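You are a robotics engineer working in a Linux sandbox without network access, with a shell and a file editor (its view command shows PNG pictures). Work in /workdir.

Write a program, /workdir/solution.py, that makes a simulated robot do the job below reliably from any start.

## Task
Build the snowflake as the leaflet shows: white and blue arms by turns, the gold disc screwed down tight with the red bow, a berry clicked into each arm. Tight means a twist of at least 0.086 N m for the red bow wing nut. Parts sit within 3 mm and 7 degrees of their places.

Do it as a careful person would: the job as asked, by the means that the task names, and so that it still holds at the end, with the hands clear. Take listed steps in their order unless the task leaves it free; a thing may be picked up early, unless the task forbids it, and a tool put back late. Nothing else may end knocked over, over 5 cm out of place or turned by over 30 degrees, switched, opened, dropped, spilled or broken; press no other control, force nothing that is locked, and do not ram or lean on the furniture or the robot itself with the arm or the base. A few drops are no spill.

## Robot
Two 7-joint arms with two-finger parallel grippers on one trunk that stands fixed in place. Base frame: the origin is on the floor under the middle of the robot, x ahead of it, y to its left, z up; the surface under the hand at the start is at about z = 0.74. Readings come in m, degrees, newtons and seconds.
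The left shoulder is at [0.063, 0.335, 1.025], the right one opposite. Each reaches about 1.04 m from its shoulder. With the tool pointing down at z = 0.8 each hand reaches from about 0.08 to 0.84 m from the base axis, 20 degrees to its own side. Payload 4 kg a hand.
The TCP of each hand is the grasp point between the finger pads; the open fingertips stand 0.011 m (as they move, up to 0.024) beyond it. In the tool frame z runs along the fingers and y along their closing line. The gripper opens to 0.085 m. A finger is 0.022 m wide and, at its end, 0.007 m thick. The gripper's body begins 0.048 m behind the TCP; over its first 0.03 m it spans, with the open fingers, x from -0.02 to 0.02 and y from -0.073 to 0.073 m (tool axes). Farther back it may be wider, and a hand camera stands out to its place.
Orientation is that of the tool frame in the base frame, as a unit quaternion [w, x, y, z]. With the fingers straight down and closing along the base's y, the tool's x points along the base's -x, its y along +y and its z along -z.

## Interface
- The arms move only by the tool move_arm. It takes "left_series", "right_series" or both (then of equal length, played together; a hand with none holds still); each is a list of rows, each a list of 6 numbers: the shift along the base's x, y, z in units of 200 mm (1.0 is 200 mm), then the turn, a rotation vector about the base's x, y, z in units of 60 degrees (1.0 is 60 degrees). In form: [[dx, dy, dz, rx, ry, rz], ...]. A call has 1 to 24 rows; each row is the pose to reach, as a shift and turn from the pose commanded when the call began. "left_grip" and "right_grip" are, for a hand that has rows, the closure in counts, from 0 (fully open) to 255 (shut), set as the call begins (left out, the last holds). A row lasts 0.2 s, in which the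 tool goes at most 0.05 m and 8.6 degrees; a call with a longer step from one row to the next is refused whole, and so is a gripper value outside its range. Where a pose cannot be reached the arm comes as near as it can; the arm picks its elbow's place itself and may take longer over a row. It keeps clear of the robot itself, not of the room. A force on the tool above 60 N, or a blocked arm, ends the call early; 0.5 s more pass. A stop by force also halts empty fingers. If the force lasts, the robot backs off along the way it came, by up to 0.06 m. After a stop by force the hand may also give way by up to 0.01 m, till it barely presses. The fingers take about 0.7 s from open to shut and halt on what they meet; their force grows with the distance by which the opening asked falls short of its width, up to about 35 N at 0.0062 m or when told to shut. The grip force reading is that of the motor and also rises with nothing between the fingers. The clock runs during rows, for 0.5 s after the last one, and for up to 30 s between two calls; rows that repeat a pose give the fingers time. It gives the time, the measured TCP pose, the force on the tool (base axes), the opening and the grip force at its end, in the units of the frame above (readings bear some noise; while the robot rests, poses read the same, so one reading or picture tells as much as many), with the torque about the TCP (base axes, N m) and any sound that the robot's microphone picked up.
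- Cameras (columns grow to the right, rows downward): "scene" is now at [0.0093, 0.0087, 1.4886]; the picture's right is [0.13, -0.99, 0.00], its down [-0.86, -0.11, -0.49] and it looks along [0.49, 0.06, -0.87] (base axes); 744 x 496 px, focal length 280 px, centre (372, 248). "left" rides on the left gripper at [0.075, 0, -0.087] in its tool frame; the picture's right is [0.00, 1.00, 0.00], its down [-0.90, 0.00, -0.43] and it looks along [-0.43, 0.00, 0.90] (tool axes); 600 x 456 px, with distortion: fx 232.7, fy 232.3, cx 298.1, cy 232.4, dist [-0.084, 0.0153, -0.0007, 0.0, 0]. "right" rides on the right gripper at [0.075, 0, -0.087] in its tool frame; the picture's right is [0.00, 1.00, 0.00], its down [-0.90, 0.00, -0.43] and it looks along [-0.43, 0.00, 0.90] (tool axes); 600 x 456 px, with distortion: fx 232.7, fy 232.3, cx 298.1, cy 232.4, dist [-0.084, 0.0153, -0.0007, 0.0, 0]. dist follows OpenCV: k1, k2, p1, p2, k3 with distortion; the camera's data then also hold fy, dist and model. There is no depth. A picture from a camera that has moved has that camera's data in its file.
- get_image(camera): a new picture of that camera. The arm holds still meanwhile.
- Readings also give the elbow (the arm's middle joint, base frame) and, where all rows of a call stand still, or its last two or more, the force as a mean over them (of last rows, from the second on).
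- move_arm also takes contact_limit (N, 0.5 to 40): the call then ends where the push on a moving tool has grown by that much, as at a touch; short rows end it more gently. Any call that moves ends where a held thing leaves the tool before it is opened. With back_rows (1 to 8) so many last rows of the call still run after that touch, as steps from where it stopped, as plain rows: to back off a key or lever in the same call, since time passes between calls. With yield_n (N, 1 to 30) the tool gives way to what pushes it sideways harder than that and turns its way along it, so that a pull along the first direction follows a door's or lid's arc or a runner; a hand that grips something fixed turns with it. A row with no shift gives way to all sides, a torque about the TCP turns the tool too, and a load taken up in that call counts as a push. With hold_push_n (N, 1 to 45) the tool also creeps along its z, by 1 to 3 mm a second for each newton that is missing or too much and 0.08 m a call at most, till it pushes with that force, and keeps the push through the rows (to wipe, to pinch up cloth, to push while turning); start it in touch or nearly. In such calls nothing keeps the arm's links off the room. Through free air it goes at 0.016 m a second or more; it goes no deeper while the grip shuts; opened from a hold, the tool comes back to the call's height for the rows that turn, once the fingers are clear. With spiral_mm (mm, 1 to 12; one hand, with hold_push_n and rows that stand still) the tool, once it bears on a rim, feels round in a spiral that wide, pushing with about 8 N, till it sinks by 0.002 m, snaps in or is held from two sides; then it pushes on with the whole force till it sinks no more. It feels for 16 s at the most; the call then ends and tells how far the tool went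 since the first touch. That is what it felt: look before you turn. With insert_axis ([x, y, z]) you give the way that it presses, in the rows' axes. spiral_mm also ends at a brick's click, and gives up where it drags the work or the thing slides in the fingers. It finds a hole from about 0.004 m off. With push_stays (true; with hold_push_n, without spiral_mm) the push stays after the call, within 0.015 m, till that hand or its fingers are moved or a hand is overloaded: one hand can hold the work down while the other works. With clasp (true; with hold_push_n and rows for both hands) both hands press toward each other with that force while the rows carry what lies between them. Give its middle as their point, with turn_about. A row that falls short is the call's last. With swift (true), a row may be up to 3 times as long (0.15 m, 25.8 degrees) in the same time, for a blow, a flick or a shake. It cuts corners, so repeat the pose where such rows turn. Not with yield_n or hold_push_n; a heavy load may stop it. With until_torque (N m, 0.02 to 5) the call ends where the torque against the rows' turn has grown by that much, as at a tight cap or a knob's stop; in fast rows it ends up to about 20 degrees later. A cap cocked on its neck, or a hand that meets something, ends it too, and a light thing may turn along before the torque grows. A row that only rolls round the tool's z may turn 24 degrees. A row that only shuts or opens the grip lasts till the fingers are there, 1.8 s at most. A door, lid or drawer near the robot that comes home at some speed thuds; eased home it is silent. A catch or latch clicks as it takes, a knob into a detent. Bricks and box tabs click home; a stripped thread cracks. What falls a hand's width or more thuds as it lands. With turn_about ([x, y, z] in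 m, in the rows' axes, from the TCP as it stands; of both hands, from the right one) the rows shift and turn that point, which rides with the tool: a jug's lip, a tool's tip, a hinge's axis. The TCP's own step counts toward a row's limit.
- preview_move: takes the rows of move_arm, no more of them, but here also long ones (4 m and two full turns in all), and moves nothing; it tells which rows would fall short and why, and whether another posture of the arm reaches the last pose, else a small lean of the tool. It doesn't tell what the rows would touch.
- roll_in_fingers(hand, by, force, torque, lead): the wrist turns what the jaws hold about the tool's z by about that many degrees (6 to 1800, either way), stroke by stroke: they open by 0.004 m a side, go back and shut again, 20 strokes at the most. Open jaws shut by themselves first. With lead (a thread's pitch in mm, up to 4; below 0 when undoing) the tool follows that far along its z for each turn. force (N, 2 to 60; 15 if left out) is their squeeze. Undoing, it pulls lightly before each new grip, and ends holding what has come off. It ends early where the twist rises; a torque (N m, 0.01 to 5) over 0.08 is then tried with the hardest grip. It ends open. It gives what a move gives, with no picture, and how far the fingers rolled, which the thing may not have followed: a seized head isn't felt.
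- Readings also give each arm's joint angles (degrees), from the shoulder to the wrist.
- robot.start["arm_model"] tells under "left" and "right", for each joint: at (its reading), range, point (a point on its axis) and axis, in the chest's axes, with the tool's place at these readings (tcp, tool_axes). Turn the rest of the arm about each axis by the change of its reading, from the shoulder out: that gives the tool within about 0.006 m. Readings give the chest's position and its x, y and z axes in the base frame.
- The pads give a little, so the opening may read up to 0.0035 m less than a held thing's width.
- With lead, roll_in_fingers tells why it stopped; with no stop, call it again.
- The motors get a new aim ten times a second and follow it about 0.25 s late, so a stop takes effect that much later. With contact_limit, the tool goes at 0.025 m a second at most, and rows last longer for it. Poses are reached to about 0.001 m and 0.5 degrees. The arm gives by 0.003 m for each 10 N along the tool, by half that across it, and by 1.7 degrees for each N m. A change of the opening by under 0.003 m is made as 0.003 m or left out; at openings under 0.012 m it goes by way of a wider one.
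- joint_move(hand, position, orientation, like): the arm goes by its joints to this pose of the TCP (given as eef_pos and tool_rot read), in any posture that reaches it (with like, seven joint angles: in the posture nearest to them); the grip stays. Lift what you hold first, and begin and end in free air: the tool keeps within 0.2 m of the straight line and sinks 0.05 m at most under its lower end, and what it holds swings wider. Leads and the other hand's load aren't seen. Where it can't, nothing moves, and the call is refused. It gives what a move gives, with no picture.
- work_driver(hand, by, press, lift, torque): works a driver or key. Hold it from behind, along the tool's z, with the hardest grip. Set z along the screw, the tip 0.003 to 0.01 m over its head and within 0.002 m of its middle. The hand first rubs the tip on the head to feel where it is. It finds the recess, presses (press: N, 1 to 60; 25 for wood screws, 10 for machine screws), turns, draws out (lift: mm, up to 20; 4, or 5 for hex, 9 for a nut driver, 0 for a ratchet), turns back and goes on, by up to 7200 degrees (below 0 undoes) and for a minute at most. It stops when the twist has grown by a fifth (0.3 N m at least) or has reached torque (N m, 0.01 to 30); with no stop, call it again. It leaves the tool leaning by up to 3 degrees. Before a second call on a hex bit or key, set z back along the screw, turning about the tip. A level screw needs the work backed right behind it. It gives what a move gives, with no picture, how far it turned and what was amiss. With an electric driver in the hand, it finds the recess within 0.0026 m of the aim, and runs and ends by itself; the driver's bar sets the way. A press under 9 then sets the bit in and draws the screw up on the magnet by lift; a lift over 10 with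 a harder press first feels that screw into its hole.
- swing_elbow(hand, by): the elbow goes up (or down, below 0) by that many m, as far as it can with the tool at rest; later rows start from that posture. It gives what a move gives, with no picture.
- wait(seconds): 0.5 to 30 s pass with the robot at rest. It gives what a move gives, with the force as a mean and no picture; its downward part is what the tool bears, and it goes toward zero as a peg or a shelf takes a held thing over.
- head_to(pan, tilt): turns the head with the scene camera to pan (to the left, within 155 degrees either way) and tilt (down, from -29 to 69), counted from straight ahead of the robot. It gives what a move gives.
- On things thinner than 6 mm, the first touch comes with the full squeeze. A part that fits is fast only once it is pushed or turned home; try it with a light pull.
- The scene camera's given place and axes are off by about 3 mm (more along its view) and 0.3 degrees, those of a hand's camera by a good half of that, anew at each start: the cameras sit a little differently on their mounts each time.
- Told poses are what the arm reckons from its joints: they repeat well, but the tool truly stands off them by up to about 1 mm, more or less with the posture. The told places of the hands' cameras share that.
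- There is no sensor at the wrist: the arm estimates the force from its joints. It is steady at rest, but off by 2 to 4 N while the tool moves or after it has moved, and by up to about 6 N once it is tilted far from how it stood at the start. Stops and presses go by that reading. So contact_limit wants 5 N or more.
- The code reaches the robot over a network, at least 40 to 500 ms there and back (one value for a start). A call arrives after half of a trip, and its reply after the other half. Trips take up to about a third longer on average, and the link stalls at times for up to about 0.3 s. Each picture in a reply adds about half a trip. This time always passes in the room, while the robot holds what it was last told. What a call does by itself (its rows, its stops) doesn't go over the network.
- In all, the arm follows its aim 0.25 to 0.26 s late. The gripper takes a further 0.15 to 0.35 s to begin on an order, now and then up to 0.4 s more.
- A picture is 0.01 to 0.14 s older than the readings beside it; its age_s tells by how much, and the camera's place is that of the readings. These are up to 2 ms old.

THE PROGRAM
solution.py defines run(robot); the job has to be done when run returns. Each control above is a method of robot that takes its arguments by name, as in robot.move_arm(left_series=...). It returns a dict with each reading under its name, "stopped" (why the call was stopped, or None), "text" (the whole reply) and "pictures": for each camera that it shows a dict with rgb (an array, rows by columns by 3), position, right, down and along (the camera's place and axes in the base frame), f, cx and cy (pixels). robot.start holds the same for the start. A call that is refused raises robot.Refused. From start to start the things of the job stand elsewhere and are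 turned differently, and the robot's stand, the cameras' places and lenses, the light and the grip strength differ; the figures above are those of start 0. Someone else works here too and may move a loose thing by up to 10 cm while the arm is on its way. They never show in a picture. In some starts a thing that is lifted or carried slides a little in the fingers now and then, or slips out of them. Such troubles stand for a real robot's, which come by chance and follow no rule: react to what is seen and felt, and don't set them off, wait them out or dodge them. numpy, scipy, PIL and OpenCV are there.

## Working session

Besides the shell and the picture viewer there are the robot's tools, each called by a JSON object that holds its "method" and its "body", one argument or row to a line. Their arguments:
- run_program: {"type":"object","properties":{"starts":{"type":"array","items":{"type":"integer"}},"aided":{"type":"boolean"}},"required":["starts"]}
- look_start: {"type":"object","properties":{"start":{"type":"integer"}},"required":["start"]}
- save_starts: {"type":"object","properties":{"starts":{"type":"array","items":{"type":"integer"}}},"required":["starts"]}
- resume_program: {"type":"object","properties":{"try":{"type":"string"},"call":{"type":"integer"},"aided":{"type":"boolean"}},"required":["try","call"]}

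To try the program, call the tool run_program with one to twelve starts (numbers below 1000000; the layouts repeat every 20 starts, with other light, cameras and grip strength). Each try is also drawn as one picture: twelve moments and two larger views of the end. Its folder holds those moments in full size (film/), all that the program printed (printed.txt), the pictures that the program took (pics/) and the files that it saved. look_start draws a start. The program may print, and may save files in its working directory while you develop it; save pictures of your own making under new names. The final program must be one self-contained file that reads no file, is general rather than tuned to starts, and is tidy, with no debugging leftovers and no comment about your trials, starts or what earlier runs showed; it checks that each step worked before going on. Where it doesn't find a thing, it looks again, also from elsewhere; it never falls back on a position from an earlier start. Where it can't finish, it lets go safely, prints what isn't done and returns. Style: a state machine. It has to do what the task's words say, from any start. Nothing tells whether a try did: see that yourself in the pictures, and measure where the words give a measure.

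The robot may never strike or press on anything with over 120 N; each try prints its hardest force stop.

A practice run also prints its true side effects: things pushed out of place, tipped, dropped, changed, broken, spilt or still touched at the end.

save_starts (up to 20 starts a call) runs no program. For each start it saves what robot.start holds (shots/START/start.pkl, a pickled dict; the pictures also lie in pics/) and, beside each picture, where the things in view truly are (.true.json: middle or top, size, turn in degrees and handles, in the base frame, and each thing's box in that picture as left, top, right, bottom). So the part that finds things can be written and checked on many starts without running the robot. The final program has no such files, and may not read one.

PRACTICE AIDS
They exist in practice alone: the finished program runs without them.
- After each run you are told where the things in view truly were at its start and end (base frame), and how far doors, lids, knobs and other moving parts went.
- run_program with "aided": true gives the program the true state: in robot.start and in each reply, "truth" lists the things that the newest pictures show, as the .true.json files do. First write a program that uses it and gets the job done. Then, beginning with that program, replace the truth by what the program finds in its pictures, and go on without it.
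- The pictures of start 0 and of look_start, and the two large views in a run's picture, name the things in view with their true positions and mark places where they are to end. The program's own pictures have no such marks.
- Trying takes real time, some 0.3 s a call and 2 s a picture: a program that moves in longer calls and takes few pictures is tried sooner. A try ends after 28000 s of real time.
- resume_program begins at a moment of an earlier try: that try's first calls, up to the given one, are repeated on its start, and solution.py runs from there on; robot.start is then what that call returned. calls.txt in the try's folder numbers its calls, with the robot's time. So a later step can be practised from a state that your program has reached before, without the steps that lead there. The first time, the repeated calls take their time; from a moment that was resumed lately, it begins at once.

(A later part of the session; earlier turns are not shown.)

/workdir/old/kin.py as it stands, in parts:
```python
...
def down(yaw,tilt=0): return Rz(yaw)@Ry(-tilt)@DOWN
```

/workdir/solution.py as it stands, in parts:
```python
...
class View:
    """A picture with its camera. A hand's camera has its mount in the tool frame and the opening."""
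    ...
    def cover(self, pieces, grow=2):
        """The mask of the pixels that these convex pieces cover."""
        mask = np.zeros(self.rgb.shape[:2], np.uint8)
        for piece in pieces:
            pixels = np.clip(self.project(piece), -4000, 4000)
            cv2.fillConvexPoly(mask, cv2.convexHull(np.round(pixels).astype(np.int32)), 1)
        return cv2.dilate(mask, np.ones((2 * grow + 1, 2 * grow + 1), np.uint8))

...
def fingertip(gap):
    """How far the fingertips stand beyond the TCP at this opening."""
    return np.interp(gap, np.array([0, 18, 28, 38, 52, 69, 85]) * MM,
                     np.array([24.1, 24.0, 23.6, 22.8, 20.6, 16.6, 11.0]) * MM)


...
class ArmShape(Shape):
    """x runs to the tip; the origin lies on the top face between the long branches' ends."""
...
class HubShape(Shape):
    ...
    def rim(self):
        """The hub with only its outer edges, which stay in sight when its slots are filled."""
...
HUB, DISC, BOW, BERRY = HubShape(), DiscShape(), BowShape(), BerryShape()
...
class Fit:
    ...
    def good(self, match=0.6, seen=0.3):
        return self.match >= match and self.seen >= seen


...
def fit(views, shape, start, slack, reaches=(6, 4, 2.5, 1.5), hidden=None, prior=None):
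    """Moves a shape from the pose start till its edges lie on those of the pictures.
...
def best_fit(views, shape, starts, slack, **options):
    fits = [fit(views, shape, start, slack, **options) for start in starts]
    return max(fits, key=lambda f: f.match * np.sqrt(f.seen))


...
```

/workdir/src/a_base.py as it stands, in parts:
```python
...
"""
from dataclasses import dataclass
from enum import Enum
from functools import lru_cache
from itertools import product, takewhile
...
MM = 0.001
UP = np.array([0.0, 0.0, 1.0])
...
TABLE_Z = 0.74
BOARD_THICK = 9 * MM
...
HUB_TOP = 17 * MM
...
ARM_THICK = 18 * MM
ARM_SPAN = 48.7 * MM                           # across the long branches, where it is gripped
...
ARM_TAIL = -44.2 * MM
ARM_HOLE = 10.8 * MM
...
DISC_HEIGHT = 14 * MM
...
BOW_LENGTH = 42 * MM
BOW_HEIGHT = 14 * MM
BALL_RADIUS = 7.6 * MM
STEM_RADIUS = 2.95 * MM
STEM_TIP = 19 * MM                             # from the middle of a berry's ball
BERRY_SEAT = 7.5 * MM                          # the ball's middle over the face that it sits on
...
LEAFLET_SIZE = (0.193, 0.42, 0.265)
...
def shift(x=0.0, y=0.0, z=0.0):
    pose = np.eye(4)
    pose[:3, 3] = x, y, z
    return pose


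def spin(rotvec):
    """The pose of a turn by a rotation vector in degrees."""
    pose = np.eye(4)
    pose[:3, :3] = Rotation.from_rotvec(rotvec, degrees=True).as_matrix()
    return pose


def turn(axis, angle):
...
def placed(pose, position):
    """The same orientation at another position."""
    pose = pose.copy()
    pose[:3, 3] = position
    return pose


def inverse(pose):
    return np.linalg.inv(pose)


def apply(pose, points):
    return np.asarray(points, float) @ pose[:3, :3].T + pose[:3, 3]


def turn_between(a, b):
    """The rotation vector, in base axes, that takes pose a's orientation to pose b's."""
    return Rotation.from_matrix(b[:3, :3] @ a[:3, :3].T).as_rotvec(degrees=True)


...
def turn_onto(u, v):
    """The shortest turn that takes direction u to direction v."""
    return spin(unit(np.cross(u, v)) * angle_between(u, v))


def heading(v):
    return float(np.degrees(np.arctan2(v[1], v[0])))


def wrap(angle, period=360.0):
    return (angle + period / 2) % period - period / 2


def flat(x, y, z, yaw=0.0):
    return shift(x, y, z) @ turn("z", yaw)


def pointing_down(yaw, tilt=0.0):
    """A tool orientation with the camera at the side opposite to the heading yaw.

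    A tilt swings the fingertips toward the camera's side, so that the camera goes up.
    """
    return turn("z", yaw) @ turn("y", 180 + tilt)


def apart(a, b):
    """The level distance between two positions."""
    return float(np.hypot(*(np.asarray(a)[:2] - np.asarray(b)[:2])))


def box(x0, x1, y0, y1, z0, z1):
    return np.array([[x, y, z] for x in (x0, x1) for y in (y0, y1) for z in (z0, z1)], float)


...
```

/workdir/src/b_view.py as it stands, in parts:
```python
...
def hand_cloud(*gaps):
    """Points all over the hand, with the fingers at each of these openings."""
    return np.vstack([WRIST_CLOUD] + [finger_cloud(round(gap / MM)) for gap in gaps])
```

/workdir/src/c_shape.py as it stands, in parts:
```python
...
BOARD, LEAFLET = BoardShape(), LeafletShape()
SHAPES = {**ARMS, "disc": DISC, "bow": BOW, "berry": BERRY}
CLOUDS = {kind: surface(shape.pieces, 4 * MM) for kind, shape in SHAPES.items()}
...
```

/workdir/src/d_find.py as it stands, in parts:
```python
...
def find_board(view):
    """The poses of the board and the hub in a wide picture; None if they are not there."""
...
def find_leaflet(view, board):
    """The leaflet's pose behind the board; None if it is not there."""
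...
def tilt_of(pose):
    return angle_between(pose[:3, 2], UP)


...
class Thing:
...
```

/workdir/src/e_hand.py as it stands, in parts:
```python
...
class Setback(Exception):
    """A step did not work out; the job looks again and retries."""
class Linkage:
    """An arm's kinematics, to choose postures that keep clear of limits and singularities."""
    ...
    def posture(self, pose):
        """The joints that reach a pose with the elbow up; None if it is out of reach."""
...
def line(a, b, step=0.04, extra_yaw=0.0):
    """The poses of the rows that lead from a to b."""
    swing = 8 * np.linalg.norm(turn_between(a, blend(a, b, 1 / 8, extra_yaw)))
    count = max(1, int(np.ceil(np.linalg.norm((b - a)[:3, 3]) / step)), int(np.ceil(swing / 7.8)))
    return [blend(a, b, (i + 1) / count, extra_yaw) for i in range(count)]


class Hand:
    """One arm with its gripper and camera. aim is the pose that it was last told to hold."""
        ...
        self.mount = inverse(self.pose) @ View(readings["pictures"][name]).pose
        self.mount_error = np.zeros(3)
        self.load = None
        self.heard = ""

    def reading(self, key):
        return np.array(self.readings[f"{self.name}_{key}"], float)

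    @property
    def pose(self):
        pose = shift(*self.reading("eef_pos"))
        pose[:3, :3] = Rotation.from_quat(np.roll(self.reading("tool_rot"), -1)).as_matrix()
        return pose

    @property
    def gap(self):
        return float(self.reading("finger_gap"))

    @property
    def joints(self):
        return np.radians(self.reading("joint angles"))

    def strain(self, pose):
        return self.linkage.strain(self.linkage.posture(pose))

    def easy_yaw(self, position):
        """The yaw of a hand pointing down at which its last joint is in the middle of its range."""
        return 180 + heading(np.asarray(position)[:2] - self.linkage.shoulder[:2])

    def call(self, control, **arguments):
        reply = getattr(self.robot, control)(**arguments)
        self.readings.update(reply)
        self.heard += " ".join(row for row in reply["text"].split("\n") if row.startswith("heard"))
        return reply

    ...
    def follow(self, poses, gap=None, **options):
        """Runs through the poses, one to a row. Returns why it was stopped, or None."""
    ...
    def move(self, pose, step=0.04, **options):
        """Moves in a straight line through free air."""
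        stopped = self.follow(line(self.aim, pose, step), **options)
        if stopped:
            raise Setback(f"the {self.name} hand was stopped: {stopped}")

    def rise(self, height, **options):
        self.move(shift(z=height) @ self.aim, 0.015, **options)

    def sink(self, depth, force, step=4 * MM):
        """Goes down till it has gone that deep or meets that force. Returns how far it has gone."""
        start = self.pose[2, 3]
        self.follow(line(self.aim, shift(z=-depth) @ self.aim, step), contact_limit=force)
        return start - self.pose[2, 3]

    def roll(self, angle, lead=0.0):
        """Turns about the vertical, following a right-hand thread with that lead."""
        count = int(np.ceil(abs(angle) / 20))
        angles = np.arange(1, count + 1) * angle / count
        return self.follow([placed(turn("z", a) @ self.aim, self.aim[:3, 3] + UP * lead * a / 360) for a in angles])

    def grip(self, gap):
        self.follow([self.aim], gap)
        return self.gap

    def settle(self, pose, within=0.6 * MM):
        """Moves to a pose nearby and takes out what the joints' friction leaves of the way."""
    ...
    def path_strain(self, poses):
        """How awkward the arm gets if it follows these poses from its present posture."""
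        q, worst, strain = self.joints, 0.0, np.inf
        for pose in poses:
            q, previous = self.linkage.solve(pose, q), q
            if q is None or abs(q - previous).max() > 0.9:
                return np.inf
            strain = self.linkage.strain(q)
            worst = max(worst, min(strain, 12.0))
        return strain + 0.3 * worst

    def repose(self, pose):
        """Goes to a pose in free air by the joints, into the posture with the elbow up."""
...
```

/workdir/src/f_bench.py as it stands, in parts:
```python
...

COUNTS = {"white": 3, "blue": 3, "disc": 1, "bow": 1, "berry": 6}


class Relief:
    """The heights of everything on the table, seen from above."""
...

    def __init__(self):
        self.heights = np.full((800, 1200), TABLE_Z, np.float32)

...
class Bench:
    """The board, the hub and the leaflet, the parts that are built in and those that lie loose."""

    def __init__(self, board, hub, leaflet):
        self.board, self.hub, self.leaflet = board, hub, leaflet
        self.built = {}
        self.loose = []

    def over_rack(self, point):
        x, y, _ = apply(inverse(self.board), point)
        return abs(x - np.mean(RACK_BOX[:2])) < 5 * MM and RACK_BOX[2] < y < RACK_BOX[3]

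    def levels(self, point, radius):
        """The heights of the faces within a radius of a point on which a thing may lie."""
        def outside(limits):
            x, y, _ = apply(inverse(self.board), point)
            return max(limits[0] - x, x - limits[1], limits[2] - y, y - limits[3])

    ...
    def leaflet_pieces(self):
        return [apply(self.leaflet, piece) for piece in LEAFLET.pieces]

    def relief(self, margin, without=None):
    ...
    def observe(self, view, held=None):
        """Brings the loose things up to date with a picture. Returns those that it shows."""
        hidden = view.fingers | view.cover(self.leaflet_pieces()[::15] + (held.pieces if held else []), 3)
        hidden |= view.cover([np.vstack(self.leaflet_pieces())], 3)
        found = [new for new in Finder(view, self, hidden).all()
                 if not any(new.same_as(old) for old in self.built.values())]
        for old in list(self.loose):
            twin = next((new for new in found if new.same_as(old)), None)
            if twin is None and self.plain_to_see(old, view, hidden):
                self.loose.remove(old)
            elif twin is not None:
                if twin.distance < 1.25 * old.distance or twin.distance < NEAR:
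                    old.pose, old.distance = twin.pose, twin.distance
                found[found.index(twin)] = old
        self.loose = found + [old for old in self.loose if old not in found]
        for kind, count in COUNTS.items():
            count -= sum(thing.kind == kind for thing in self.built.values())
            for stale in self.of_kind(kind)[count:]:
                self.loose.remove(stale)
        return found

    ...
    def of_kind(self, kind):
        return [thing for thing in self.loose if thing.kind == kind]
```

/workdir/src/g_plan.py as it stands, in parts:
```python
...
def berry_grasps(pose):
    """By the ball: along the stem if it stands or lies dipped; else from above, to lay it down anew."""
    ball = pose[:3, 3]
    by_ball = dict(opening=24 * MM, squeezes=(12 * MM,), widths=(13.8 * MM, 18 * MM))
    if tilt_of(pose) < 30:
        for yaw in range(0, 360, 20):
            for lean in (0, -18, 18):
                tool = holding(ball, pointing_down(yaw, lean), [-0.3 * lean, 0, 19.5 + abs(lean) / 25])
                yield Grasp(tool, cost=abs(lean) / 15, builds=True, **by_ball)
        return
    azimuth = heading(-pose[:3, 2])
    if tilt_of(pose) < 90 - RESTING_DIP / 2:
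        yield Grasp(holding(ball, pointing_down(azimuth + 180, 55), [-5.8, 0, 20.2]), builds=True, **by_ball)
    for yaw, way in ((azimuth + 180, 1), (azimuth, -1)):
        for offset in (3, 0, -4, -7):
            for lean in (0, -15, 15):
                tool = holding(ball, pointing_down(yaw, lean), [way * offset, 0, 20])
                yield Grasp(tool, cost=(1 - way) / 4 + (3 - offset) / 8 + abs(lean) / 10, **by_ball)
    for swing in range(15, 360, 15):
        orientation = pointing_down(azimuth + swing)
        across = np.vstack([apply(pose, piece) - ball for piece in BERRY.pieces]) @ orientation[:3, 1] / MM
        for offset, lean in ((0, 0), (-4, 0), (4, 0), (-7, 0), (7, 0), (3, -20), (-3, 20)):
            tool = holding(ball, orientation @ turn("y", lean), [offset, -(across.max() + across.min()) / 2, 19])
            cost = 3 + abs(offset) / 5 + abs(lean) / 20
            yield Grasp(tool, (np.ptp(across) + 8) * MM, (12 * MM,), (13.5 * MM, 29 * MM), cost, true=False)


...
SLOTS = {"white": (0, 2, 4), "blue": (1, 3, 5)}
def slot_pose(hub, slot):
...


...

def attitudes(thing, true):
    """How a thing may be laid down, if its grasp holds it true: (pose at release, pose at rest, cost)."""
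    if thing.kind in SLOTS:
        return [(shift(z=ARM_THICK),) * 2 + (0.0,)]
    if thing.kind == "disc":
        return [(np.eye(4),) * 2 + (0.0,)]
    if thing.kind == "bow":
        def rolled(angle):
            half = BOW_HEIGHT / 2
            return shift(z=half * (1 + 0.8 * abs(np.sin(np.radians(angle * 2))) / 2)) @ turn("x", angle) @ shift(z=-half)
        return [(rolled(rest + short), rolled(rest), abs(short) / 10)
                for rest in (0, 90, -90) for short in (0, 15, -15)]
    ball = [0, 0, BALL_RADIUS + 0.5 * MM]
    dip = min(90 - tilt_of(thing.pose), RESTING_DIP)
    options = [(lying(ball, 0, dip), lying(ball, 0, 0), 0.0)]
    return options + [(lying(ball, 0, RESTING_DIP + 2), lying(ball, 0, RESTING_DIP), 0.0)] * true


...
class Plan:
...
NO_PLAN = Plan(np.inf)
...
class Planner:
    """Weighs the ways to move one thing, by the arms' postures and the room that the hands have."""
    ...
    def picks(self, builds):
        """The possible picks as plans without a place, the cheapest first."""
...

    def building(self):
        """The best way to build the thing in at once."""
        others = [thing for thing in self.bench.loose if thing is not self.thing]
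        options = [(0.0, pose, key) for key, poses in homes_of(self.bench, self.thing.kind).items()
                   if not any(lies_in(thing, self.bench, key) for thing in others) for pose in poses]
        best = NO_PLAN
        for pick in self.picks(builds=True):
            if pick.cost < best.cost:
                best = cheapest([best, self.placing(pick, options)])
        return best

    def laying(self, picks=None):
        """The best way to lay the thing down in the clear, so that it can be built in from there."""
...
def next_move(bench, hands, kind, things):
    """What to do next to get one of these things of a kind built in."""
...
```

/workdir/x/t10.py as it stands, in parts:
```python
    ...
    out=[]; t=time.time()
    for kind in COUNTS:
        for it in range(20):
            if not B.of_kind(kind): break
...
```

```bash
cd /workdir && python3 - <<'E'
import re
def sub(f,a,b,n=1):
    s=open(f).read(); assert a in s,(f,a); open(f,'w').write(s.replace(a,b) if n==0 else s.replace(a,b,n))
# Bench: leaflet as pieces, measuring built parts
sub('src/f_bench.py','''    """The board, the hub and the leaflet, the parts that are built in and those that lie loose."""

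    def __init__(self, board, hub, leaflet):
        self.board, self.hub, self.leaflet = board, hub, leaflet
        self.built = {}
        self.loose = []
''','''    """The board, the hub and the leaflet, the parts that are built in and those that lie loose."""
    LAYERS = {"hub": 0, "white": 1, "blue": 1, "disc": 2, "bow": 3, "berry": 3}

    def __init__(self, board, hub, leaflet):
        self.board, self.hub = board, hub
        self.leaflet = None if leaflet is None else inverse(board) @ leaflet
        self.built = {}
        self.loose = []
''')
sub('src/f_bench.py','''        return [apply(self.leaflet, piece) for piece in LEAFLET.pieces]
''','''        """The leaflet; if it was not found, all the room behind the board counts as taken."""
        if self.leaflet is None:
            return [apply(self.board, box(0.21, 0.5, -0.4, 0.4, -BOARD_THICK, LEAFLET_SIZE[2]))]
        return [apply(self.board @ self.leaflet, piece) for piece in LEAFLET.pieces]
''')
sub('src/f_bench.py','''        hidden = view.fingers | view.cover(self.leaflet_pieces()[::15] + (held.pieces if held else []), 3)
        hidden |= view.cover([np.vstack(self.leaflet_pieces())], 3)
''','''        hidden = view.fingers | view.cover([np.vstack(self.leaflet_pieces())] + (held.pieces if held else []), 3)
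''')
sub('src/f_bench.py','''            count -= sum(thing.kind == kind for thing in self.built.values())
            for stale in self.of_kind(kind)[count:]:
''','''            for stale in self.of_kind(kind)[self.wanted(kind) - bool(held and held.kind == kind):]:
''')
sub('src/f_bench.py','''        for kind, count in COUNTS.items():
            for stale''','''        for kind in COUNTS:
            for stale''')
sub('src/f_bench.py','''        return [thing for thing in self.loose if thing.kind == kind]
''','''        return [thing for thing in self.loose if thing.kind == kind]

    def wanted(self, kind):
        """How many parts of a kind have still to be built in."""
        return COUNTS[kind] - sum(thing.kind == kind for thing in self.built.values())

    def missing(self):
        """The kinds of which a part is neither built in nor known to lie somewhere."""
        return [kind for kind in COUNTS if len(self.of_kind(kind)) < self.wanted(kind)]

    def measure(self, view, kind, pose, slack, held=None):
        """Fits a part of the snowflake, leaving out what lies over it."""
        above = [thing for thing in self.built.values() if self.LAYERS[thing.kind] > self.LAYERS[kind]]
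        hidden = view.fingers | view.cover([piece for thing in above + [held] if thing for piece in thing.pieces])
        shape = SHAPES.get(kind) or (HUB.rim() if len(self.built) > 3 else HUB)
        return fit([view], shape, pose, slack, hidden=[hidden])

    def update_hub(self, view, held=None):
        """The hub has some play on the board."""
        hub = self.measure(view, "hub", self.hub, (1.5, 1.5, 0.1, 0.1, 0.1, 2), held)
        if hub.good(0.6, 0.2):
            self.hub = flat(*hub.pose[:2, 3], self.hub[2, 3], heading(hub.pose[:3, 0]))
''')
# Hand
sub('src/e_hand.py','''    def strain(self, pose):
        return self.linkage.strain(self.linkage.posture(pose))
''','''    @property
    def parking(self):
        return placed(pointing_down(180), [0.36, 0.45 * self.side, 1.0])

    def strain(self, pose):
        """How awkward a pose is for this arm; it stays away from where the other one is parked."""
        if min(pose[1, 3] * self.side, apply(pose, [0, 0, -Linkage.WRIST])[1] * self.side) < -0.27:
            return np.inf
        return self.linkage.strain(self.linkage.posture(pose))
''')
sub('src/e_hand.py','''    def roll(self, angle, lead=0.0):
        """Turns about the vertical, following a right-hand thread with that lead."""
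        count = int(np.ceil(abs(angle) / 20))
        angles = np.arange(1, count + 1) * angle / count
        return self.follow([placed(turn("z", a) @ self.aim, self.aim[:3, 3] + UP * lead * a / 360) for a in angles])
''','''    def roll(self, angle, centre, lead=0.0):
        """Turns about the vertical through centre, following a right-hand thread with that lead."""
        upright = np.linalg.norm(self.aim[:2, 2]) < 0.005 and apart(centre, self.aim[:3, 3]) < 0.3 * MM
        count = int(np.ceil(abs(angle) / (20 if upright else 8))) or 1
        stopped = self.follow([flat(*centre + UP * lead * a / 360, a) @ shift(*-centre) @ self.aim
                               for a in np.arange(1, count + 1) * angle / count])
        if stopped:
            raise Setback(f"the {self.name} hand was stopped: {stopped}")
''')
sub('src/e_hand.py','''            if q is None or abs(q - previous).max() > 0.9:
''','''            if q is None or abs(q - previous).max() > 0.9 or abs(q[6]) > self.linkage.limits[6, 1]:
''')
sub('src/a_base.py','''def apart(a, b):''','''def yaw_of(tool):
    return heading(-tool[:3, 0])


def apart(a, b):''')
sub('src/g_plan.py','''    for swing in range(15, 360, 15):
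        orientation = pointing_down(azimuth + swing)
''','''    for yaw in range(0, 360, 15):
        orientation = pointing_down(yaw)
''')
sub('src/g_plan.py','''def attitudes(thing, true):
    """How a thing may be laid down, if its grasp holds it true: (pose at release, pose at rest, cost)."""
''','''def attitudes(thing, true):
    """How a thing may be laid down, if its grasp holds it true: (pose at release, pose at rest, cost)."""
''')
E
cat > src/h_pilot.py <<'E'
# ---------------------------------------------------------------- moving through the air

class Pilot:
    """Takes one hand at a time from place to place, over all that is on the table."""
    MARGIN = 8 * MM
    FLOOR = TABLE_Z + 45 * MM       # higher than any loose part, known or not

    def __init__(self, hands):
        self.hands, self.bench = hands, None

    def go(self, hand, goal, gap=None):
        for other in self.hands:
            if other is not hand:
                self.park(other)
        if hand.load is None and (hand.cramped() or not self.route(hand, goal, gap)):
            self.park(hand)
        self.fly(hand, goal, gap)

    def park(self, hand):
        if np.abs(hand.aim - hand.parking).max() > 0.01:
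            self.fly(hand, hand.parking, 0.085, anyhow=True)
        if hand.cramped():
            hand.repose(hand.parking)

    def fly(self, hand, goal, gap, anyhow=False):
        rows = self.route(hand, goal, gap, anyhow)
        stopped = hand.follow(rows, gap) if rows else "it has no way to go"
        if not stopped and not anyhow and np.abs(hand.pose - goal)[:3, 3].max() > 5 * MM:
            hand.aim, stopped = hand.pose, "it fell short"
        if stopped:
            raise Setback(f"the {hand.name} hand was stopped: {stopped}")

    def route(self, hand, goal, gap, anyhow=False):
        """The rows that lead up, across at the lowest safe height, and down; none if the arm can't."""
        cloud = hand_cloud(hand.gap, hand.gap if gap is None else gap)
        if hand.load:
            cloud = np.vstack([cloud, apply(hand.load.pose, CLOUDS[hand.load.thing.kind])])
        relief = self.bench.relief(self.MARGIN) if self.bench else Relief(hand.parking[2, 3] - 40 * MM)
        np.maximum(relief.heights, self.FLOOR, out=relief.heights)
        best, lowest = [], 100.0 if anyhow else 50.0
        for retreat, extra_yaw in product((0.0, 0.08), (0, -360, 360)):
            def across(start, end, step):
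                near, far = shift(-retreat) @ start, shift(-retreat) @ end
                return line(start, near, step) + line(near, far, step, extra_yaw) + line(far, end, step)

            level = self.MARGIN + max(pose[2, 3] - relief.room(apply(pose, cloud))
                                      for pose in across(hand.aim, goal, 0.02))
            start, end = (shift(z=max(0.0, level - pose[2, 3])) @ pose for pose in (hand.aim, goal))
            rows = line(hand.aim, start, 0.03) + across(start, end, 0.04) + line(end, goal, 0.025)
            cost = 0.02 * len(rows) + 10 * (level - self.FLOOR) + 5 * retreat
            if cost < lowest:
                cost += min(hand.path_strain(rows), 60.0)
                best, lowest = (rows, cost) if cost < lowest else (best, lowest)
        return best


E
cat > src/i_skills.py <<'E'
# ---------------------------------------------------------------- handling the parts

HOVER = 50 * MM
HALF_TURN = 180.0


@dataclass
class Load:
    thing: Thing
    grasp: Grasp
    pose: np.ndarray        # in the tool frame


@dataclass
class Fitting:
    """How a kind of part is brought over its place."""
    anchor: tuple           # the point that has to meet its counterpart
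    lift: float             # the height over its seat at which it hangs free
    within: float           # how near it has to come
    askew: float            # by how many degrees it may be off
    slack: tuple            # how far it may sit off its place in the fingers


ARM_FITTING = Fitting((-35 * MM, 0, -ARM_THICK), 19.5 * MM, 0.6 * MM, 1.2, (3, 3, 3, 5, 5, 5))
FITTINGS = {"white": ARM_FITTING, "blue": ARM_FITTING,
            "disc": Fitting((0, 0, 0), 24.5 * MM, 0.4 * MM, 2.0, (2, 2, 0.5, 2, 2, 0.01)),
            "bow": Fitting((0, 0, 0), 10.5 * MM, 0.4 * MM, 3.5, (2, 2, 0.5, 3, 3, 3)),
            "berry": Fitting((0, 0, -STEM_TIP), 14 * MM, 0.5 * MM, 3.0, (0.7, 0.7, 0.7, 3, 3, 3))}


def held_thing(hand, view):
    """The thing in the hand, as the picture shows it. It may have slid between the pads."""
    load, kind = hand.load, hand.load.thing.kind
    shape, hidden = SHAPES[kind], [view.fingers * (kind == "disc")]
    if kind in SLOTS and load.grasp.builds:
        shape = ArmShape(shape.mix, hand.gap / ARM_SPAN)
    expected, pinch = view.tool @ load.pose, view.tool @ shift(z=19 * MM)
    seen = fit([view], shape, expected, FITTINGS[kind].slack, hidden=hidden)
    if not seen.good(0.5) or np.abs(seen.pose - expected)[:3, 3].max() > 1.5 * MM:
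        slid = [pinch @ shift(x * MM, 0, z * MM) @ turn("y", angle) @ inverse(pinch) @ seen.pose
                for x, z, angle in product((0, -4, 4), (0, 3), (0, -12, 12))]
        seen = best_fit([view], shape, slid, FITTINGS[kind].slack, hidden=hidden)
        load.pose = inverse(view.tool) @ seen.pose
    if not (seen.good(0.4) and load.grasp.widths[0] < hand.gap < load.grasp.widths[1]):
        raise Setback(f"the {NAMES[kind]} is not in the fingers")
    return Thing(kind, seen.pose)


class Skills:
    """Picking parts up, laying them down and building them in."""

    def __init__(self, bench, pilot):
        self.bench, self.pilot = bench, pilot

    def pick(self, plan):
        hand, thing, grasp = plan.hand, plan.thing, plan.grasp
        self.pilot.go(hand, shift(z=HOVER) @ grasp.tool, grasp.opening)
        hand.move(shift(z=28 * MM) @ grasp.tool, 0.015)
        hand.settle(shift(z=28 * MM) @ grasp.tool, 1 * MM)
        if hand.sink(28 * MM, 6) < 25 * MM:
            raise Setback(f"the fingers met something on the way to the {NAMES[thing.kind]}")
        seen = fit([hand.look()], SHAPES[thing.kind], thing.pose, (2, 2, 0.3, 1, 1, 0.01 if thing.kind == "disc" else 4))
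        if not seen.good(0.4, 0.2):
            raise Setback(f"the {NAMES[thing.kind]} is not between the fingers")
        tool = placed(grasp.tool, grasp.tool[:3, 3] + (seen.pose - thing.pose)[:3, 3] * [1, 1, 0])
        hand.settle(shift(z=max(0.0, hand.pose[2, 3] - tool[2, 3])) @ tool, 1 * MM)
        in_tool = inverse(hand.pose) @ seen.pose
        in_tool[1, 3] = (inverse(grasp.tool) @ thing.pose)[1, 3]
        for gap in grasp.squeezes:
            hand.grip(gap)
        if not grasp.widths[0] < hand.gap < grasp.widths[1]:
            raise Setback(f"the fingers did not close on the {NAMES[thing.kind]}")
        self.bench.loose.remove(thing)
        hand.load = Load(thing, grasp, in_tool)
        hand.rise(HOVER)
        if grasp.true:
            held_thing(hand, hand.look())

    def release(self, hand):
        """Opens the fingers and lifts them clear."""
        opening, hand.load = hand.load.grasp.opening, None
        hand.grip(opening)
        hand.rise(HOVER)

    def lay(self, hand, place):
        thing = hand.load.thing
        self.pilot.go(hand, shift(z=25 * MM) @ place @ inverse(hand.load.pose))
        hand.sink(25 * MM, 5)
        thing.pose, thing.distance = hand.pose @ hand.load.pose, np.inf
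        self.release(hand)
        self.bench.loose.append(thing)

    def seat(self, view, key, held=None):
        """The pose in which a part is to sit, measured from the part that takes it."""
        bench = self.bench
        if key[0] in ("arm", "disc"):
            bench.update_hub(view, held)
            return slot_pose(bench.hub, key[1]) if key[0] == "arm" else bench.hub @ shift(z=ARM_THICK - HUB_TOP)
        base, slack, offset = ((bench.built["disc", 0], (2, 2, 0.2, 0.2, 0.2, 0.01), (0, 0, DISC_HEIGHT))
                               if key[0] == "bow" else
                               (bench.built["arm", key[1]], (2, 2, 0.4, 1, 1, 3), (ARM_HOLE, 0, BERRY_SEAT)))
        seen = bench.measure(view, base.kind, base.pose, slack, held)
        if seen.good(0.5, 0.2):
            base.pose = seen.pose
        return shift(*apply(base.pose, offset))

    def bring(self, hand, key, place):
        """Brings the held part right over its seat, going by pictures that show both. Returns the seat."""
        kind = hand.load.thing.kind
        fitting = FITTINGS[kind]
        self.pilot.go(hand, shift(z=fitting.lift + 8 * MM) @ place @ inverse(hand.load.pose))
        for attempt in range(7):
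            view = hand.look()
            held = held_thing(hand, view)
            seat = self.seat(view, key, held)
            swing = spin(turn_between(held.pose, seat)) if kind in SLOTS else turn_onto(held.pose[:3, 2], UP)
            askew = np.linalg.norm(turn_between(np.eye(4), swing)) > fitting.askew * (1 + attempt / 4)
            anchor, target = apply(held.pose, fitting.anchor), apply(seat, fitting.anchor) + UP * fitting.lift
            if not askew and apart(anchor, target) < fitting.within * (1 + attempt / 6) and abs(anchor - target)[2] < 1.2 * MM:
                return seat
            hand.move(shift(*target) @ (swing if askew else np.eye(4)) @ shift(*-anchor) @ hand.aim, 0.015)
        raise Setback(f"the {NAMES[kind]} does not come to rest over its place")

    def seated(self, hand, kind, key):
        """Looks at a part in the snowflake. Returns its pose as seen from its seat; None if it is not there."""
        view = hand.look()
        seat = self.seat(view, key, self.bench.built.get(key))
        if kind == "bow":
            starts = [seat @ flat(0, 0, z * MM, yaw) for yaw in range(0, 180, 20) for z in (0, 5)]
            seen = best_fit([view], BOW, starts, (0.3, 0.3, 3, 1, 1, 20))
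        elif kind == "berry":
            starts = [seat @ shift(z=z * MM) for z in (0, 5)]
            seen = best_fit([view], BERRY, starts, (0.3, 0.3, 3, 0.01, 0.01, 0.01))
            seen.match = seen.matches[0]
        else:
            seen = self.bench.measure(view, kind, seat, (2, 2, 2, 3, 3, 4 if kind in SLOTS else 0.01))
        if not seen.good(0.5, 0.25):
            self.bench.built.pop(key, None)
            return None
        self.bench.built[key] = Thing(kind, seen.pose)
        return inverse(seat) @ seen.pose

    def press(self, hand, point, depth, force):
        """Presses on a point with the shut fingertips."""
        over = placed(pointing_down(hand.easy_yaw(point)), point + UP * (fingertip(0) + 6 * MM))
        self.pilot.go(hand, over, 0.0)
        hand.settle(over)
        hand.sink(6 * MM + depth, force, 2 * MM)
        hand.rise(HOVER, gap=0.05)

    def build_arm(self, hand, key, place):
        kind = hand.load.thing.kind
        self.bring(hand, key, place)
        if hand.sink(ARM_FITTING.lift, 7) < ARM_FITTING.lift - 6 * MM:
            raise Setback("the arm does not go into its slot")
        self.release(hand)
        for _ in range(3):
            off = self.seated(hand, kind, key)
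            if off is None or apart(off[:3, 3], [0, 0]) > 4 * MM:
                break
            if apply(off, [ARM_TAIL, 0, 0])[2] < 1.5 * MM and tilt_of(off) < 3:
                return
            self.press(hand, apply(self.bench.built[key].pose, [-30 * MM, 0, 0]), 8 * MM, 6)
        self.bench.built.pop(key, None)
        raise Setback("the arm does not sit in its slot")

    def build_disc(self, hand, key, place):
        self.bring(hand, key, place)
        lift = FITTINGS["disc"].lift
        if hand.sink(lift + 2 * MM, 7) < lift - 3 * MM:
            raise Setback("the disc does not go down over the stud")
        self.release(hand)
        off = self.seated(hand, "disc", key)
        if off is None or np.abs(off[:3, 3]).max() > 3 * MM:
            self.bench.built.pop(key, None)
            raise Setback("the disc does not sit on the stud")

    def build_bow(self, hand, key, place):
        """Sets the bow on the stud and starts its thread."""
        easy = hand.easy_yaw(place[:3, 3])
        place = place @ turn("z", easy + 120 - yaw_of(place @ inverse(hand.load.pose)))
        seat = self.bring(hand, key, place)
        if not 2.5 * MM < hand.sink(FITTINGS["bow"].lift, 6, 3 * MM) < FITTINGS["bow"].lift - 1 * MM:
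            raise Setback("the bow does not meet the stud")
        hand.roll(-210, apply(hand.pose, hand.load.pose[:3, 3]), THREAD_PITCH)
        hand.grip(hand.load.grasp.opening)
        hand.load = None
        hand.rise(20 * MM)
        if self.seated(hand, "bow", key) is None:
            raise Setback("the bow does not stay on the stud")

    def tighten(self, hand):
        """Screws the bow down by half turns, till it twists out of line with the fingers.

        Held by the wings' ends with 20 N, that takes some 0.3 N m: well over what counts as tight.
        """
        key, bench = ("bow", 0), self.bench
        centre = apply(bench.built["disc", 0].pose, [0, 0, DISC_HEIGHT + 27 * MM])
        easy = hand.easy_yaw(centre)
        for stroke in range(22):
            yaw = easy + 60 + wrap(heading(bench.built[key].pose[:3, 0]) + 30 - easy, HALF_TURN)
            if stroke == 0:
                self.pilot.go(hand, placed(pointing_down(easy), centre), 53 * MM) if False else None
                self.pilot.go(hand, placed(pointing_down(yaw), centre), 53 * MM)
            else:
                hand.roll(yaw - easy - wrap(yaw_of(hand.aim) - easy), centre)
            hand.settle(placed(pointing_down(yaw), centre))
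            hand.aim = placed(pointing_down(yaw), centre)
            width = hand.grip(39 * MM)
            if abs(width - BOW_LENGTH) > 1.5 * MM:
                raise Setback("the fingers did not close on the bow's wings")
            while yaw > easy - 85 and abs(hand.gap - width) < 0.5 * MM:
                hand.roll(-15, centre, THREAD_PITCH)
                yaw -= 15
            hand.grip(53 * MM)
            off = self.seated(hand, "bow", key)
            if off is None:
                raise Setback("the bow has come off the stud")
            if abs(wrap(heading(bench.built[key].pose[:3, 0]) + 90 - yaw, HALF_TURN)) > 9:
                hand.rise(30 * MM)
                if off[2, 3] > 2.5 * MM:
                    raise Setback("the bow has stuck before it is down")
                return
        raise Setback("the bow does not get tight")

    def build_berry(self, hand, key, place):
        lift = FITTINGS["berry"].lift
        seat = self.bring(hand, key, place)
        hand.heard = ""
        gone = hand.sink(7 * MM, 6, 2 * MM)
        if gone < 4.5 * MM:
            raise Setback("the berry's stem does not find the hole")
        room = Planner(self.bench, [hand], hand.load.thing).reliefs[0].room(apply(hand.pose, hand_cloud(hand.gap)))
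        hand.sink(min(lift - gone, room) + 4.5 * MM, 16, 2 * MM)
        self.release(hand)
        self.click(hand, key)

    def click(self, hand, key):
        """Makes sure that a berry that stands in its hole is clicked home."""
        for pressed in range(3):
            off = self.seated(hand, "berry", key)
            if off is None:
                raise Setback("the berry does not stand in its hole")
            if off[2, 3] < 2 * MM and ("snap" in hand.heard or pressed):
                return
            self.press(hand, self.bench.built[key].position + UP * BALL_RADIUS, max(off[2, 3], 0) + 6 * MM, 16)
        del self.bench.built[key]
        raise Setback("the berry does not click home")


E
cat > src/j_job.py <<'E'
# ---------------------------------------------------------------- the job

State = Enum("State", "LOCATE CALIBRATE SEARCH CHOOSE APPROACH PICK PLACE TIGHTEN INSPECT RECOVER FINISH DONE")


class Job:
    """The state machine. Each state is the method of its name, which returns the next state."""
    MOST_SETBACKS = 40
    MOST_STEPS = 600

    def __init__(self, robot):
        self.robot = robot
        readings = dict(robot.start)
        self.hands = [Hand(robot, name, readings) for name in ("left", "right")]
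        self.pilot = Pilot(self.hands)
        self.bench = self.skills = None
        self.hand = self.hands[0]       # the one at work
        self.plan = NO_PLAN
        self.looks = 0                  # close looks at the thing that is to be picked
        self.lost_at = None
        self.given_up = []              # the kinds that a whole search did not turn up
        self.calibrated = self.tight = self.inspected = False

    def run(self):
        state, setbacks = State.LOCATE, 0
        for step in range(self.MOST_STEPS + 5):
            try:
                state = getattr(self, state.name.lower())()
            except (Setback, self.robot.Refused) as setback:
                print(f"{state.name.lower()}: {setback}")
                setbacks += 1
                state = State.DONE if state is State.FINISH else State.RECOVER
            if state is State.DONE:
                break
            if setbacks >= self.MOST_SETBACKS or step >= self.MOST_STEPS:
                state = State.FINISH
        self.report()

    def locate(self):
        """Parks the hands and finds the board and the leaflet with the head's camera."""
        for hand in sorted(self.hands, key=lambda hand: -hand.pose[1, 3] * hand.side):
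            self.pilot.park(hand)
        found = leaflet = None
        for pan, tilt in ((0, 52), (0, 42), (0, 62), (-20, 52), (20, 52)):
            self.hand.call("head_to", pan=pan, tilt=tilt)
            view = View(self.robot.get_image(camera="scene")["pictures"]["scene"])
            found = find_board(view) or found
            leaflet = find_leaflet(view, found[0]) if found else None
            if leaflet is not None:
                break
        if found is None:
            print("The work board with the hub is not to be seen.")
            return State.FINISH
        self.bench = self.pilot.bench = Bench(*found, leaflet)
        self.skills = Skills(self.bench, self.pilot)
        return State.CALIBRATE

    def calibrate(self):
        """Each hand looks at the hub from three sides. That tells where the hub and the camera truly are."""
        bench, hubs = self.bench, []
        for self.hand in self.hands:
            hand, rows, sights, yaws = self.hand, [], [], []
            for yaw in (-80, 0, 80, 40, -40):
                over = bench.hub[:3, 3] + UP * 64 * MM
                self.pilot.go(hand, placed(pointing_down(hand.easy_yaw(over) + yaw), over), 0.085)
                view = hand.look()
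                starts = [bench.hub @ shift(x * MM, y * MM) for x, y in product(range(-10, 11, 5), repeat=2)]
                hub = best_fit([view], HUB, starts, (4, 4, 3, 0.5, 0.5, 3))
                if hub.good(0.6, 0.5):
                    rows.append(np.c_[np.eye(3)[:, :2], view.tool[:3, :3]])
                    sights.append(hub.pose[:3, 3] - UP * bench.hub[2, 3])
                    yaws.append(heading(hub.pose[:3, 0]))
                if len(rows) == 3:
                    break
            if len(rows) < 2:
                raise Setback(f"the {hand.name} hand's camera does not find the hub")
            solution = np.linalg.lstsq(np.vstack(rows), np.concatenate(sights), rcond=None)[0]
            hand.mount_error += solution[2:]
            bench.hub = flat(*solution[:2], bench.hub[2, 3], np.mean(yaws))
            hubs.append(solution[:2])
            self.survey(hand)
        bench.board = placed(bench.hub, [*np.mean(hubs, 0), bench.board[2, 3]])
        self.calibrated = True
        return State.CHOOSE

    def survey(self, hand):
        """Looks over the hand's half of the table from high up."""
        self.bench.board = placed(self.bench.hub, self.bench.hub[:3, 3] - UP * HUB_TOP)
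        for x, y in ((-0.09, 0.12), (0.0, 0.33)):
            self.look_from(hand, placed(pointing_down(180, 10), apply(self.bench.board, [x, y * hand.side, 0.27])))

    def look_from(self, hand, pose):
        self.hand = hand
        self.pilot.go(hand, pose, 0.085)
        return self.bench.observe(hand.look())

    def look_at(self, point, height, yaws=(0, -70, 70, -130, 130)):
        """Looks at a place from above, with whichever hand and from whichever side is the easiest."""
        relief, views = self.bench.relief(Pilot.MARGIN), []
        for hand, (rank, yaw), back in product(self.hands, enumerate(yaws), (0.0, 0.05, 0.1)):
            pose = placed(pointing_down(hand.easy_yaw(point) + yaw), [point[0] - back, point[1], TABLE_Z + height])
            if relief.room(apply(pose, hand_cloud(0.085))) > Pilot.MARGIN:
                views.append((hand.strain(pose) + rank + 20 * back + 2 * apart(point, hand.aim[:3, 3]), hand, pose))
        cost, hand, pose = min(views, key=lambda view: view[0], default=(np.inf, None, None))
        return self.look_from(hand, pose) if np.isfinite(cost) else []

    def search(self):
        """Looks for missing parts: where one was lost, then all over the table, then from lower down."""
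        bench = self.bench
        looks = [] if self.lost_at is None else [partial(self.look_at, self.lost_at, 0.15)]
        looks += [partial(self.survey, hand) for hand in sorted(self.hands, key=lambda hand: hand is not self.hand)]
        for yaws in ((0, -70, 70), (-90, 90)):
            looks += [partial(self.look_at, apply(bench.board, [x, y, 0]), 0.16, yaws)
                      for y in (-0.54, -0.36, -0.18, 0, 0.18, 0.36, 0.54) for x in (-0.06, 0.14)]
        for look in looks:
            look()
            if set(bench.missing()) <= set(self.given_up):
                break
        self.lost_at, self.given_up = None, bench.missing()
        return State.CHOOSE

    def next_kind(self):
        """The kind of part that comes next in the leaflet."""
        return next((kind for kind in COUNTS if self.bench.wanted(kind)), None)

    def choose(self):
        bench, kind = self.bench, self.next_kind()
        if not set(bench.missing()) <= set(self.given_up):
            return State.SEARCH
        if ("bow", 0) in bench.built and not self.tight:
            return State.TIGHTEN
        if kind is None or not bench.of_kind(kind):
            return State.FINISH if self.inspected else State.INSPECT
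        self.plan, self.looks = next_move(bench, self.hands, kind, bench.of_kind(kind)), 0
        if self.plan.thing:
            return State.APPROACH
        thing = min(bench.of_kind(kind), key=lambda thing: thing.troubles)
        self.look_at(thing.position, 0.085, np.roll((0, -70, 70, -130, 130), -thing.troubles))
        thing.troubles += 1
        if thing.troubles > 2:
            raise Setback(f"there is no way to take the {NAMES[kind]}")
        return State.CHOOSE

    def approach(self):
        """Hovers over the thing, looks at it closely and plans anew, till the plan stays as it is."""
        old, self.hand, kind = self.plan, self.plan.hand, self.next_kind()
        self.pilot.go(old.hand, shift(z=HOVER) @ old.grasp.tool, old.grasp.opening)
        if old.thing not in self.bench.observe(old.hand.look()):
            self.lost_at = old.thing.position
            if old.thing in self.bench.loose:
                self.bench.loose.remove(old.thing)
            raise Setback(f"the {NAMES[old.thing.kind]} is no longer where it was")
        things = [old.thing] if old.thing.kind == kind else self.bench.of_kind(kind)
        self.plan, self.looks = next_move(self.bench, self.hands, kind, things), self.looks + 1
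        if self.plan.thing is None or self.looks > 6:
            raise Setback(f"there is no way to take the {NAMES[old.thing.kind]}")
        way = inverse(old.grasp.tool) @ self.plan.grasp.tool
        same = self.plan.hand is old.hand and np.abs(way[:3, 3]).max() < 12 * MM and np.trace(way[:3, :3]) > 2.8
        return State.PICK if self.plan.thing is old.thing and (same or self.looks >= 3) else State.APPROACH

    def pick(self):
        self.hand, self.lost_at = self.plan.hand, self.plan.thing.position
        self.skills.pick(self.plan)
        return State.PLACE

    def place(self):
        plan = self.plan
        self.lost_at, self.inspected = plan.place[:3, 3], False
        if plan.key is None:
            self.skills.lay(self.hand, plan.place)
        else:
            getattr(self.skills, f"build_{plan.key[0]}")(self.hand, plan.key, plan.place)
        self.plan = NO_PLAN
        return State.CHOOSE

    def tighten(self):
        self.hand = min(self.hands, key=lambda hand: apart(hand.aim[:3, 3], self.bench.hub[:3, 3]))
        self.skills.tighten(self.hand)
        self.tight = True
        return State.CHOOSE

    def inspect(self):
        """Looks at each part of the snowflake once more."""
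        self.inspected = True
        return State.CHOOSE

    def recover(self):
        """Gets the hand clear. A part that it still holds is tried again, or else laid down."""
        hand, plan = self.hand, self.plan
        hand.aim = hand.pose
        if hand.load is None and hand.aim[2, 3] < Pilot.FLOOR + 30 * MM:
            hand.grip(plan.grasp.opening if plan.grasp else 53 * MM)
        hand.rise(max(0.0, Pilot.FLOOR + HOVER - hand.aim[2, 3]))
        if not self.calibrated:
            return State.CALIBRATE if self.bench else State.LOCATE
        if plan.thing:
            plan.thing.troubles += 1
        view, held = hand.look(), None
        try:
            held = hand.load and held_thing(hand, view)
        except Setback:
            self.lost_at, hand.load = hand.pose[:3, 3], None
        self.bench.observe(view, held)
        if held is None:
            self.plan = NO_PLAN
            return State.CHOOSE
        thing = hand.load.thing
        thing.pose = held.pose
        pick = Plan(0.0, thing, hand, replace(hand.load.grasp, tool=view.tool))
        planner = Planner(self.bench, [hand], thing)
        building = planner.building([pick]) if plan.key and thing.troubles % 3 else NO_PLAN
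        self.plan = building if building.thing else planner.laying([pick])
        if self.plan.thing is None:
            self.plan = plan
        return State.PLACE

    def finish(self):
        """Lets go of what is held, low over the table, and parks the hands."""
        for hand in self.hands:
            if hand.load:
                hand.sink(hand.pose[2, 3] - TABLE_Z, 6)
                self.skills.release(hand)
        for hand in sorted(self.hands, key=lambda hand: hand is not self.hand):
            self.pilot.park(hand)
        return State.DONE

    def report(self):
        undone = [f"{count} x {NAMES[kind]}" for kind in COUNTS
                  if (count := self.bench.wanted(kind) if self.bench else COUNTS[kind])]
        undone += [] if self.tight else ["tightening the bow"]
        print("Not done: " + ", ".join(undone) + "." if undone else "The snowflake is built.")


def run(robot):
    Job(robot).run()
E
python3 - <<'E'
def sub(f,a,b):
    s=open(f).read(); assert a in s,(f,a); open(f,'w').write(s.replace(a,b,1))
sub('src/a_base.py','from dataclasses import dataclass','from dataclasses import dataclass, replace')
sub('src/a_base.py','from functools import lru_cache','from functools import lru_cache, partial')
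sub('src/a_base.py','BALL_RADIUS =','THREAD_PITCH = 1 * MM\nBALL_RADIUS =')
sub('src/f_bench.py','''"bow": 1, "berry": 6}
''','''"bow": 1, "berry": 6}      # in the leaflet's order
NAMES = {"white": "white arm", "blue": "blue arm", "disc": "gold disc", "bow": "red bow", "berry": "berry"}
''')
sub('src/f_bench.py','''    def __init__(self):
        self.heights = np.full((800, 1200), TABLE_Z, np.float32)''','''    def __init__(self, ground=TABLE_Z):
        self.heights = np.full((800, 1200), ground, np.float32)''')
sub('src/e_hand.py','''    def easy_yaw(self, position):''','''    def cramped(self):
        """Whether the arm has drifted into a worse posture than its pose calls for."""
        return self.linkage.strain(self.joints) > self.strain(self.pose) + 1.0

    def easy_yaw(self, position):''')
sub('src/g_plan.py','''    def building(self):
''','''    def building(self, picks=None):
''')
sub('src/g_plan.py','''        for pick in self.picks(builds=True):
''','''        for pick in picks or self.picks(builds=True):
''')
sub('src/i_skills.py','''                self.pilot.go(hand, placed(pointing_down(easy), centre), 53 * MM) if False else None
''','')
E
cat > x/dbg.py <<'E'


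# ---- development wrapper
import pickle, time, traceback, sys
np.set_printoptions(precision=3, suppress=True, linewidth=200)
_log=open('log.txt','w'); _S={'job':None,'n':0,'views':[]}
def desc(P): return '%s ypr%s'%((P[:3,3]*1000).round(1),Rotation.from_matrix(P[:3,:3]).as_euler('ZYX',degrees=True).round(1))
def L(*a):
    j=_S['job']; print('%6.1f'%(j.hands[0].readings['clock'] if j else 0),*a,file=_log,flush=True)
def wrap_(cls,name,after=None,before=None):
    f=getattr(cls,name) if cls else globals()[name]
    def g(*a,**k):
        if before: before(*a,**k)
        r=f(*a,**k)
        if after: after(r,*a,**k)
        return r
    if cls: setattr(cls,name,g)
    else: globals()[name]=g
def pdesc(p): return 'none' if not p.thing else f"{p.thing.kind} {desc(p.thing.pose)} d{p.thing.distance:.2f} {p.hand.name} cost {p.cost:.1f} g{p.grasp.cost:.1f} key {p.key} tool {desc(p.grasp.tool)} place {desc(p.place)}"
def _look(v,h):
    _S['views'].append(dict({k:x for k,x in v.__dict__.items() if k not in('rgb','channels','fingers')},name=h.name,gap=h.gap,call=_S['n']))
    L('  look',len(_S['views'])-1,'call',_S['n'],h.name,desc(v.tool),'gap',h.gap)
wrap_(Hand,'look',_look)
def _state(n):
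    def b(j): _S['job']=j; L(n.upper(),'call',_S['n'],'cpu %.0f'%time.process_time())
    return b
for st in State:
    if st.name!='DONE': wrap_(Job,st.name.lower(),before=_state(st.name))
wrap_(None,'next_move',lambda r,*a:L('  plan',pdesc(r)))
wrap_(None,'held_thing',lambda r,h,v:L('   held',desc(inverse(v.tool)@r.pose),'m %.2f'%_S['fit'].match,np.round(_S['fit'].matches,2)))
def _fit(r,*a,**k): _S['fit']=r
wrap_(None,'fit',_fit); wrap_(None,'best_fit',_fit)
wrap_(Skills,'seat',lambda r,s,v,key,*a:L('   seat',key,desc(r),'m %.2f seen %.2f'%(_S['fit'].match,_S['fit'].seen)))
wrap_(Skills,'seated',lambda r,s,h,kind,key:L('   seated',key,None if r is None else desc(r),'m %.2f seen %.2f'%(_S['fit'].match,_S['fit'].seen)))
wrap_(Hand,'sink',lambda r,h,d,f,*a:L('   sink %.1f of %.1f'%(r*1e3,d*1e3),h.reading('force'),h.readings['stopped'],h.heard))
wrap_(Hand,'grip',lambda r,h,g:L('   grip %.1f -> %.1f'%(g*1e3,r*1e3),h.reading('grip_force')))
wrap_(Hand,'repose',lambda r,h,p:L('   repose',h.name,np.degrees(h.joints).round()))
wrap_(Pilot,'fly',lambda r,p,h,g,*a,**k:L('   flew',h.name,desc(h.pose),np.degrees(h.joints).round()))
wrap_(Bench,'observe',lambda r,b,*a:L('   saw',' '.join(f"{t.kind[:3]}{(t.position*1e3).round().astype(int).tolist()}t{tilt_of(t.pose):.0f}" for t in r),'missing',b.missing()))
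class Counting:
    def __init__(s,r): s.r=r; s.start=r.start; s.Refused=r.Refused
    def __getattr__(s,n):
        def f(**k):
            _S['n']+=1
            return getattr(s.r,n)(**k)
        return f
_print=print
def print(*a,**k):
    if 'file' not in k: L('**',*a); a=('%.0f'%_S['job'].hands[0].readings['clock'],)+tuple(str(x)[:110] for x in a)
    _print(*a,**k)
def run(robot):
    try: Job(Counting(robot)).run()
    except Exception: L(traceback.format_exc()); _print(traceback.format_exc()[-900:])
    pickle.dump(_S['views'],open('views.pkl','wb'))
E
cat > build.sh <<'E'
#!/bin/bash
# ./build.sh            -> the real program
# ./build.sh x/dbg.py   -> the program with a development wrapper appended (its run() wins)
cd /workdir
cat src/[a-z]_*.py "$@" > solution.py
python3 -m py_compile solution.py && wc -l solution.py
E
./build.sh x/dbg.py
```

```text
1999 solution.py
```

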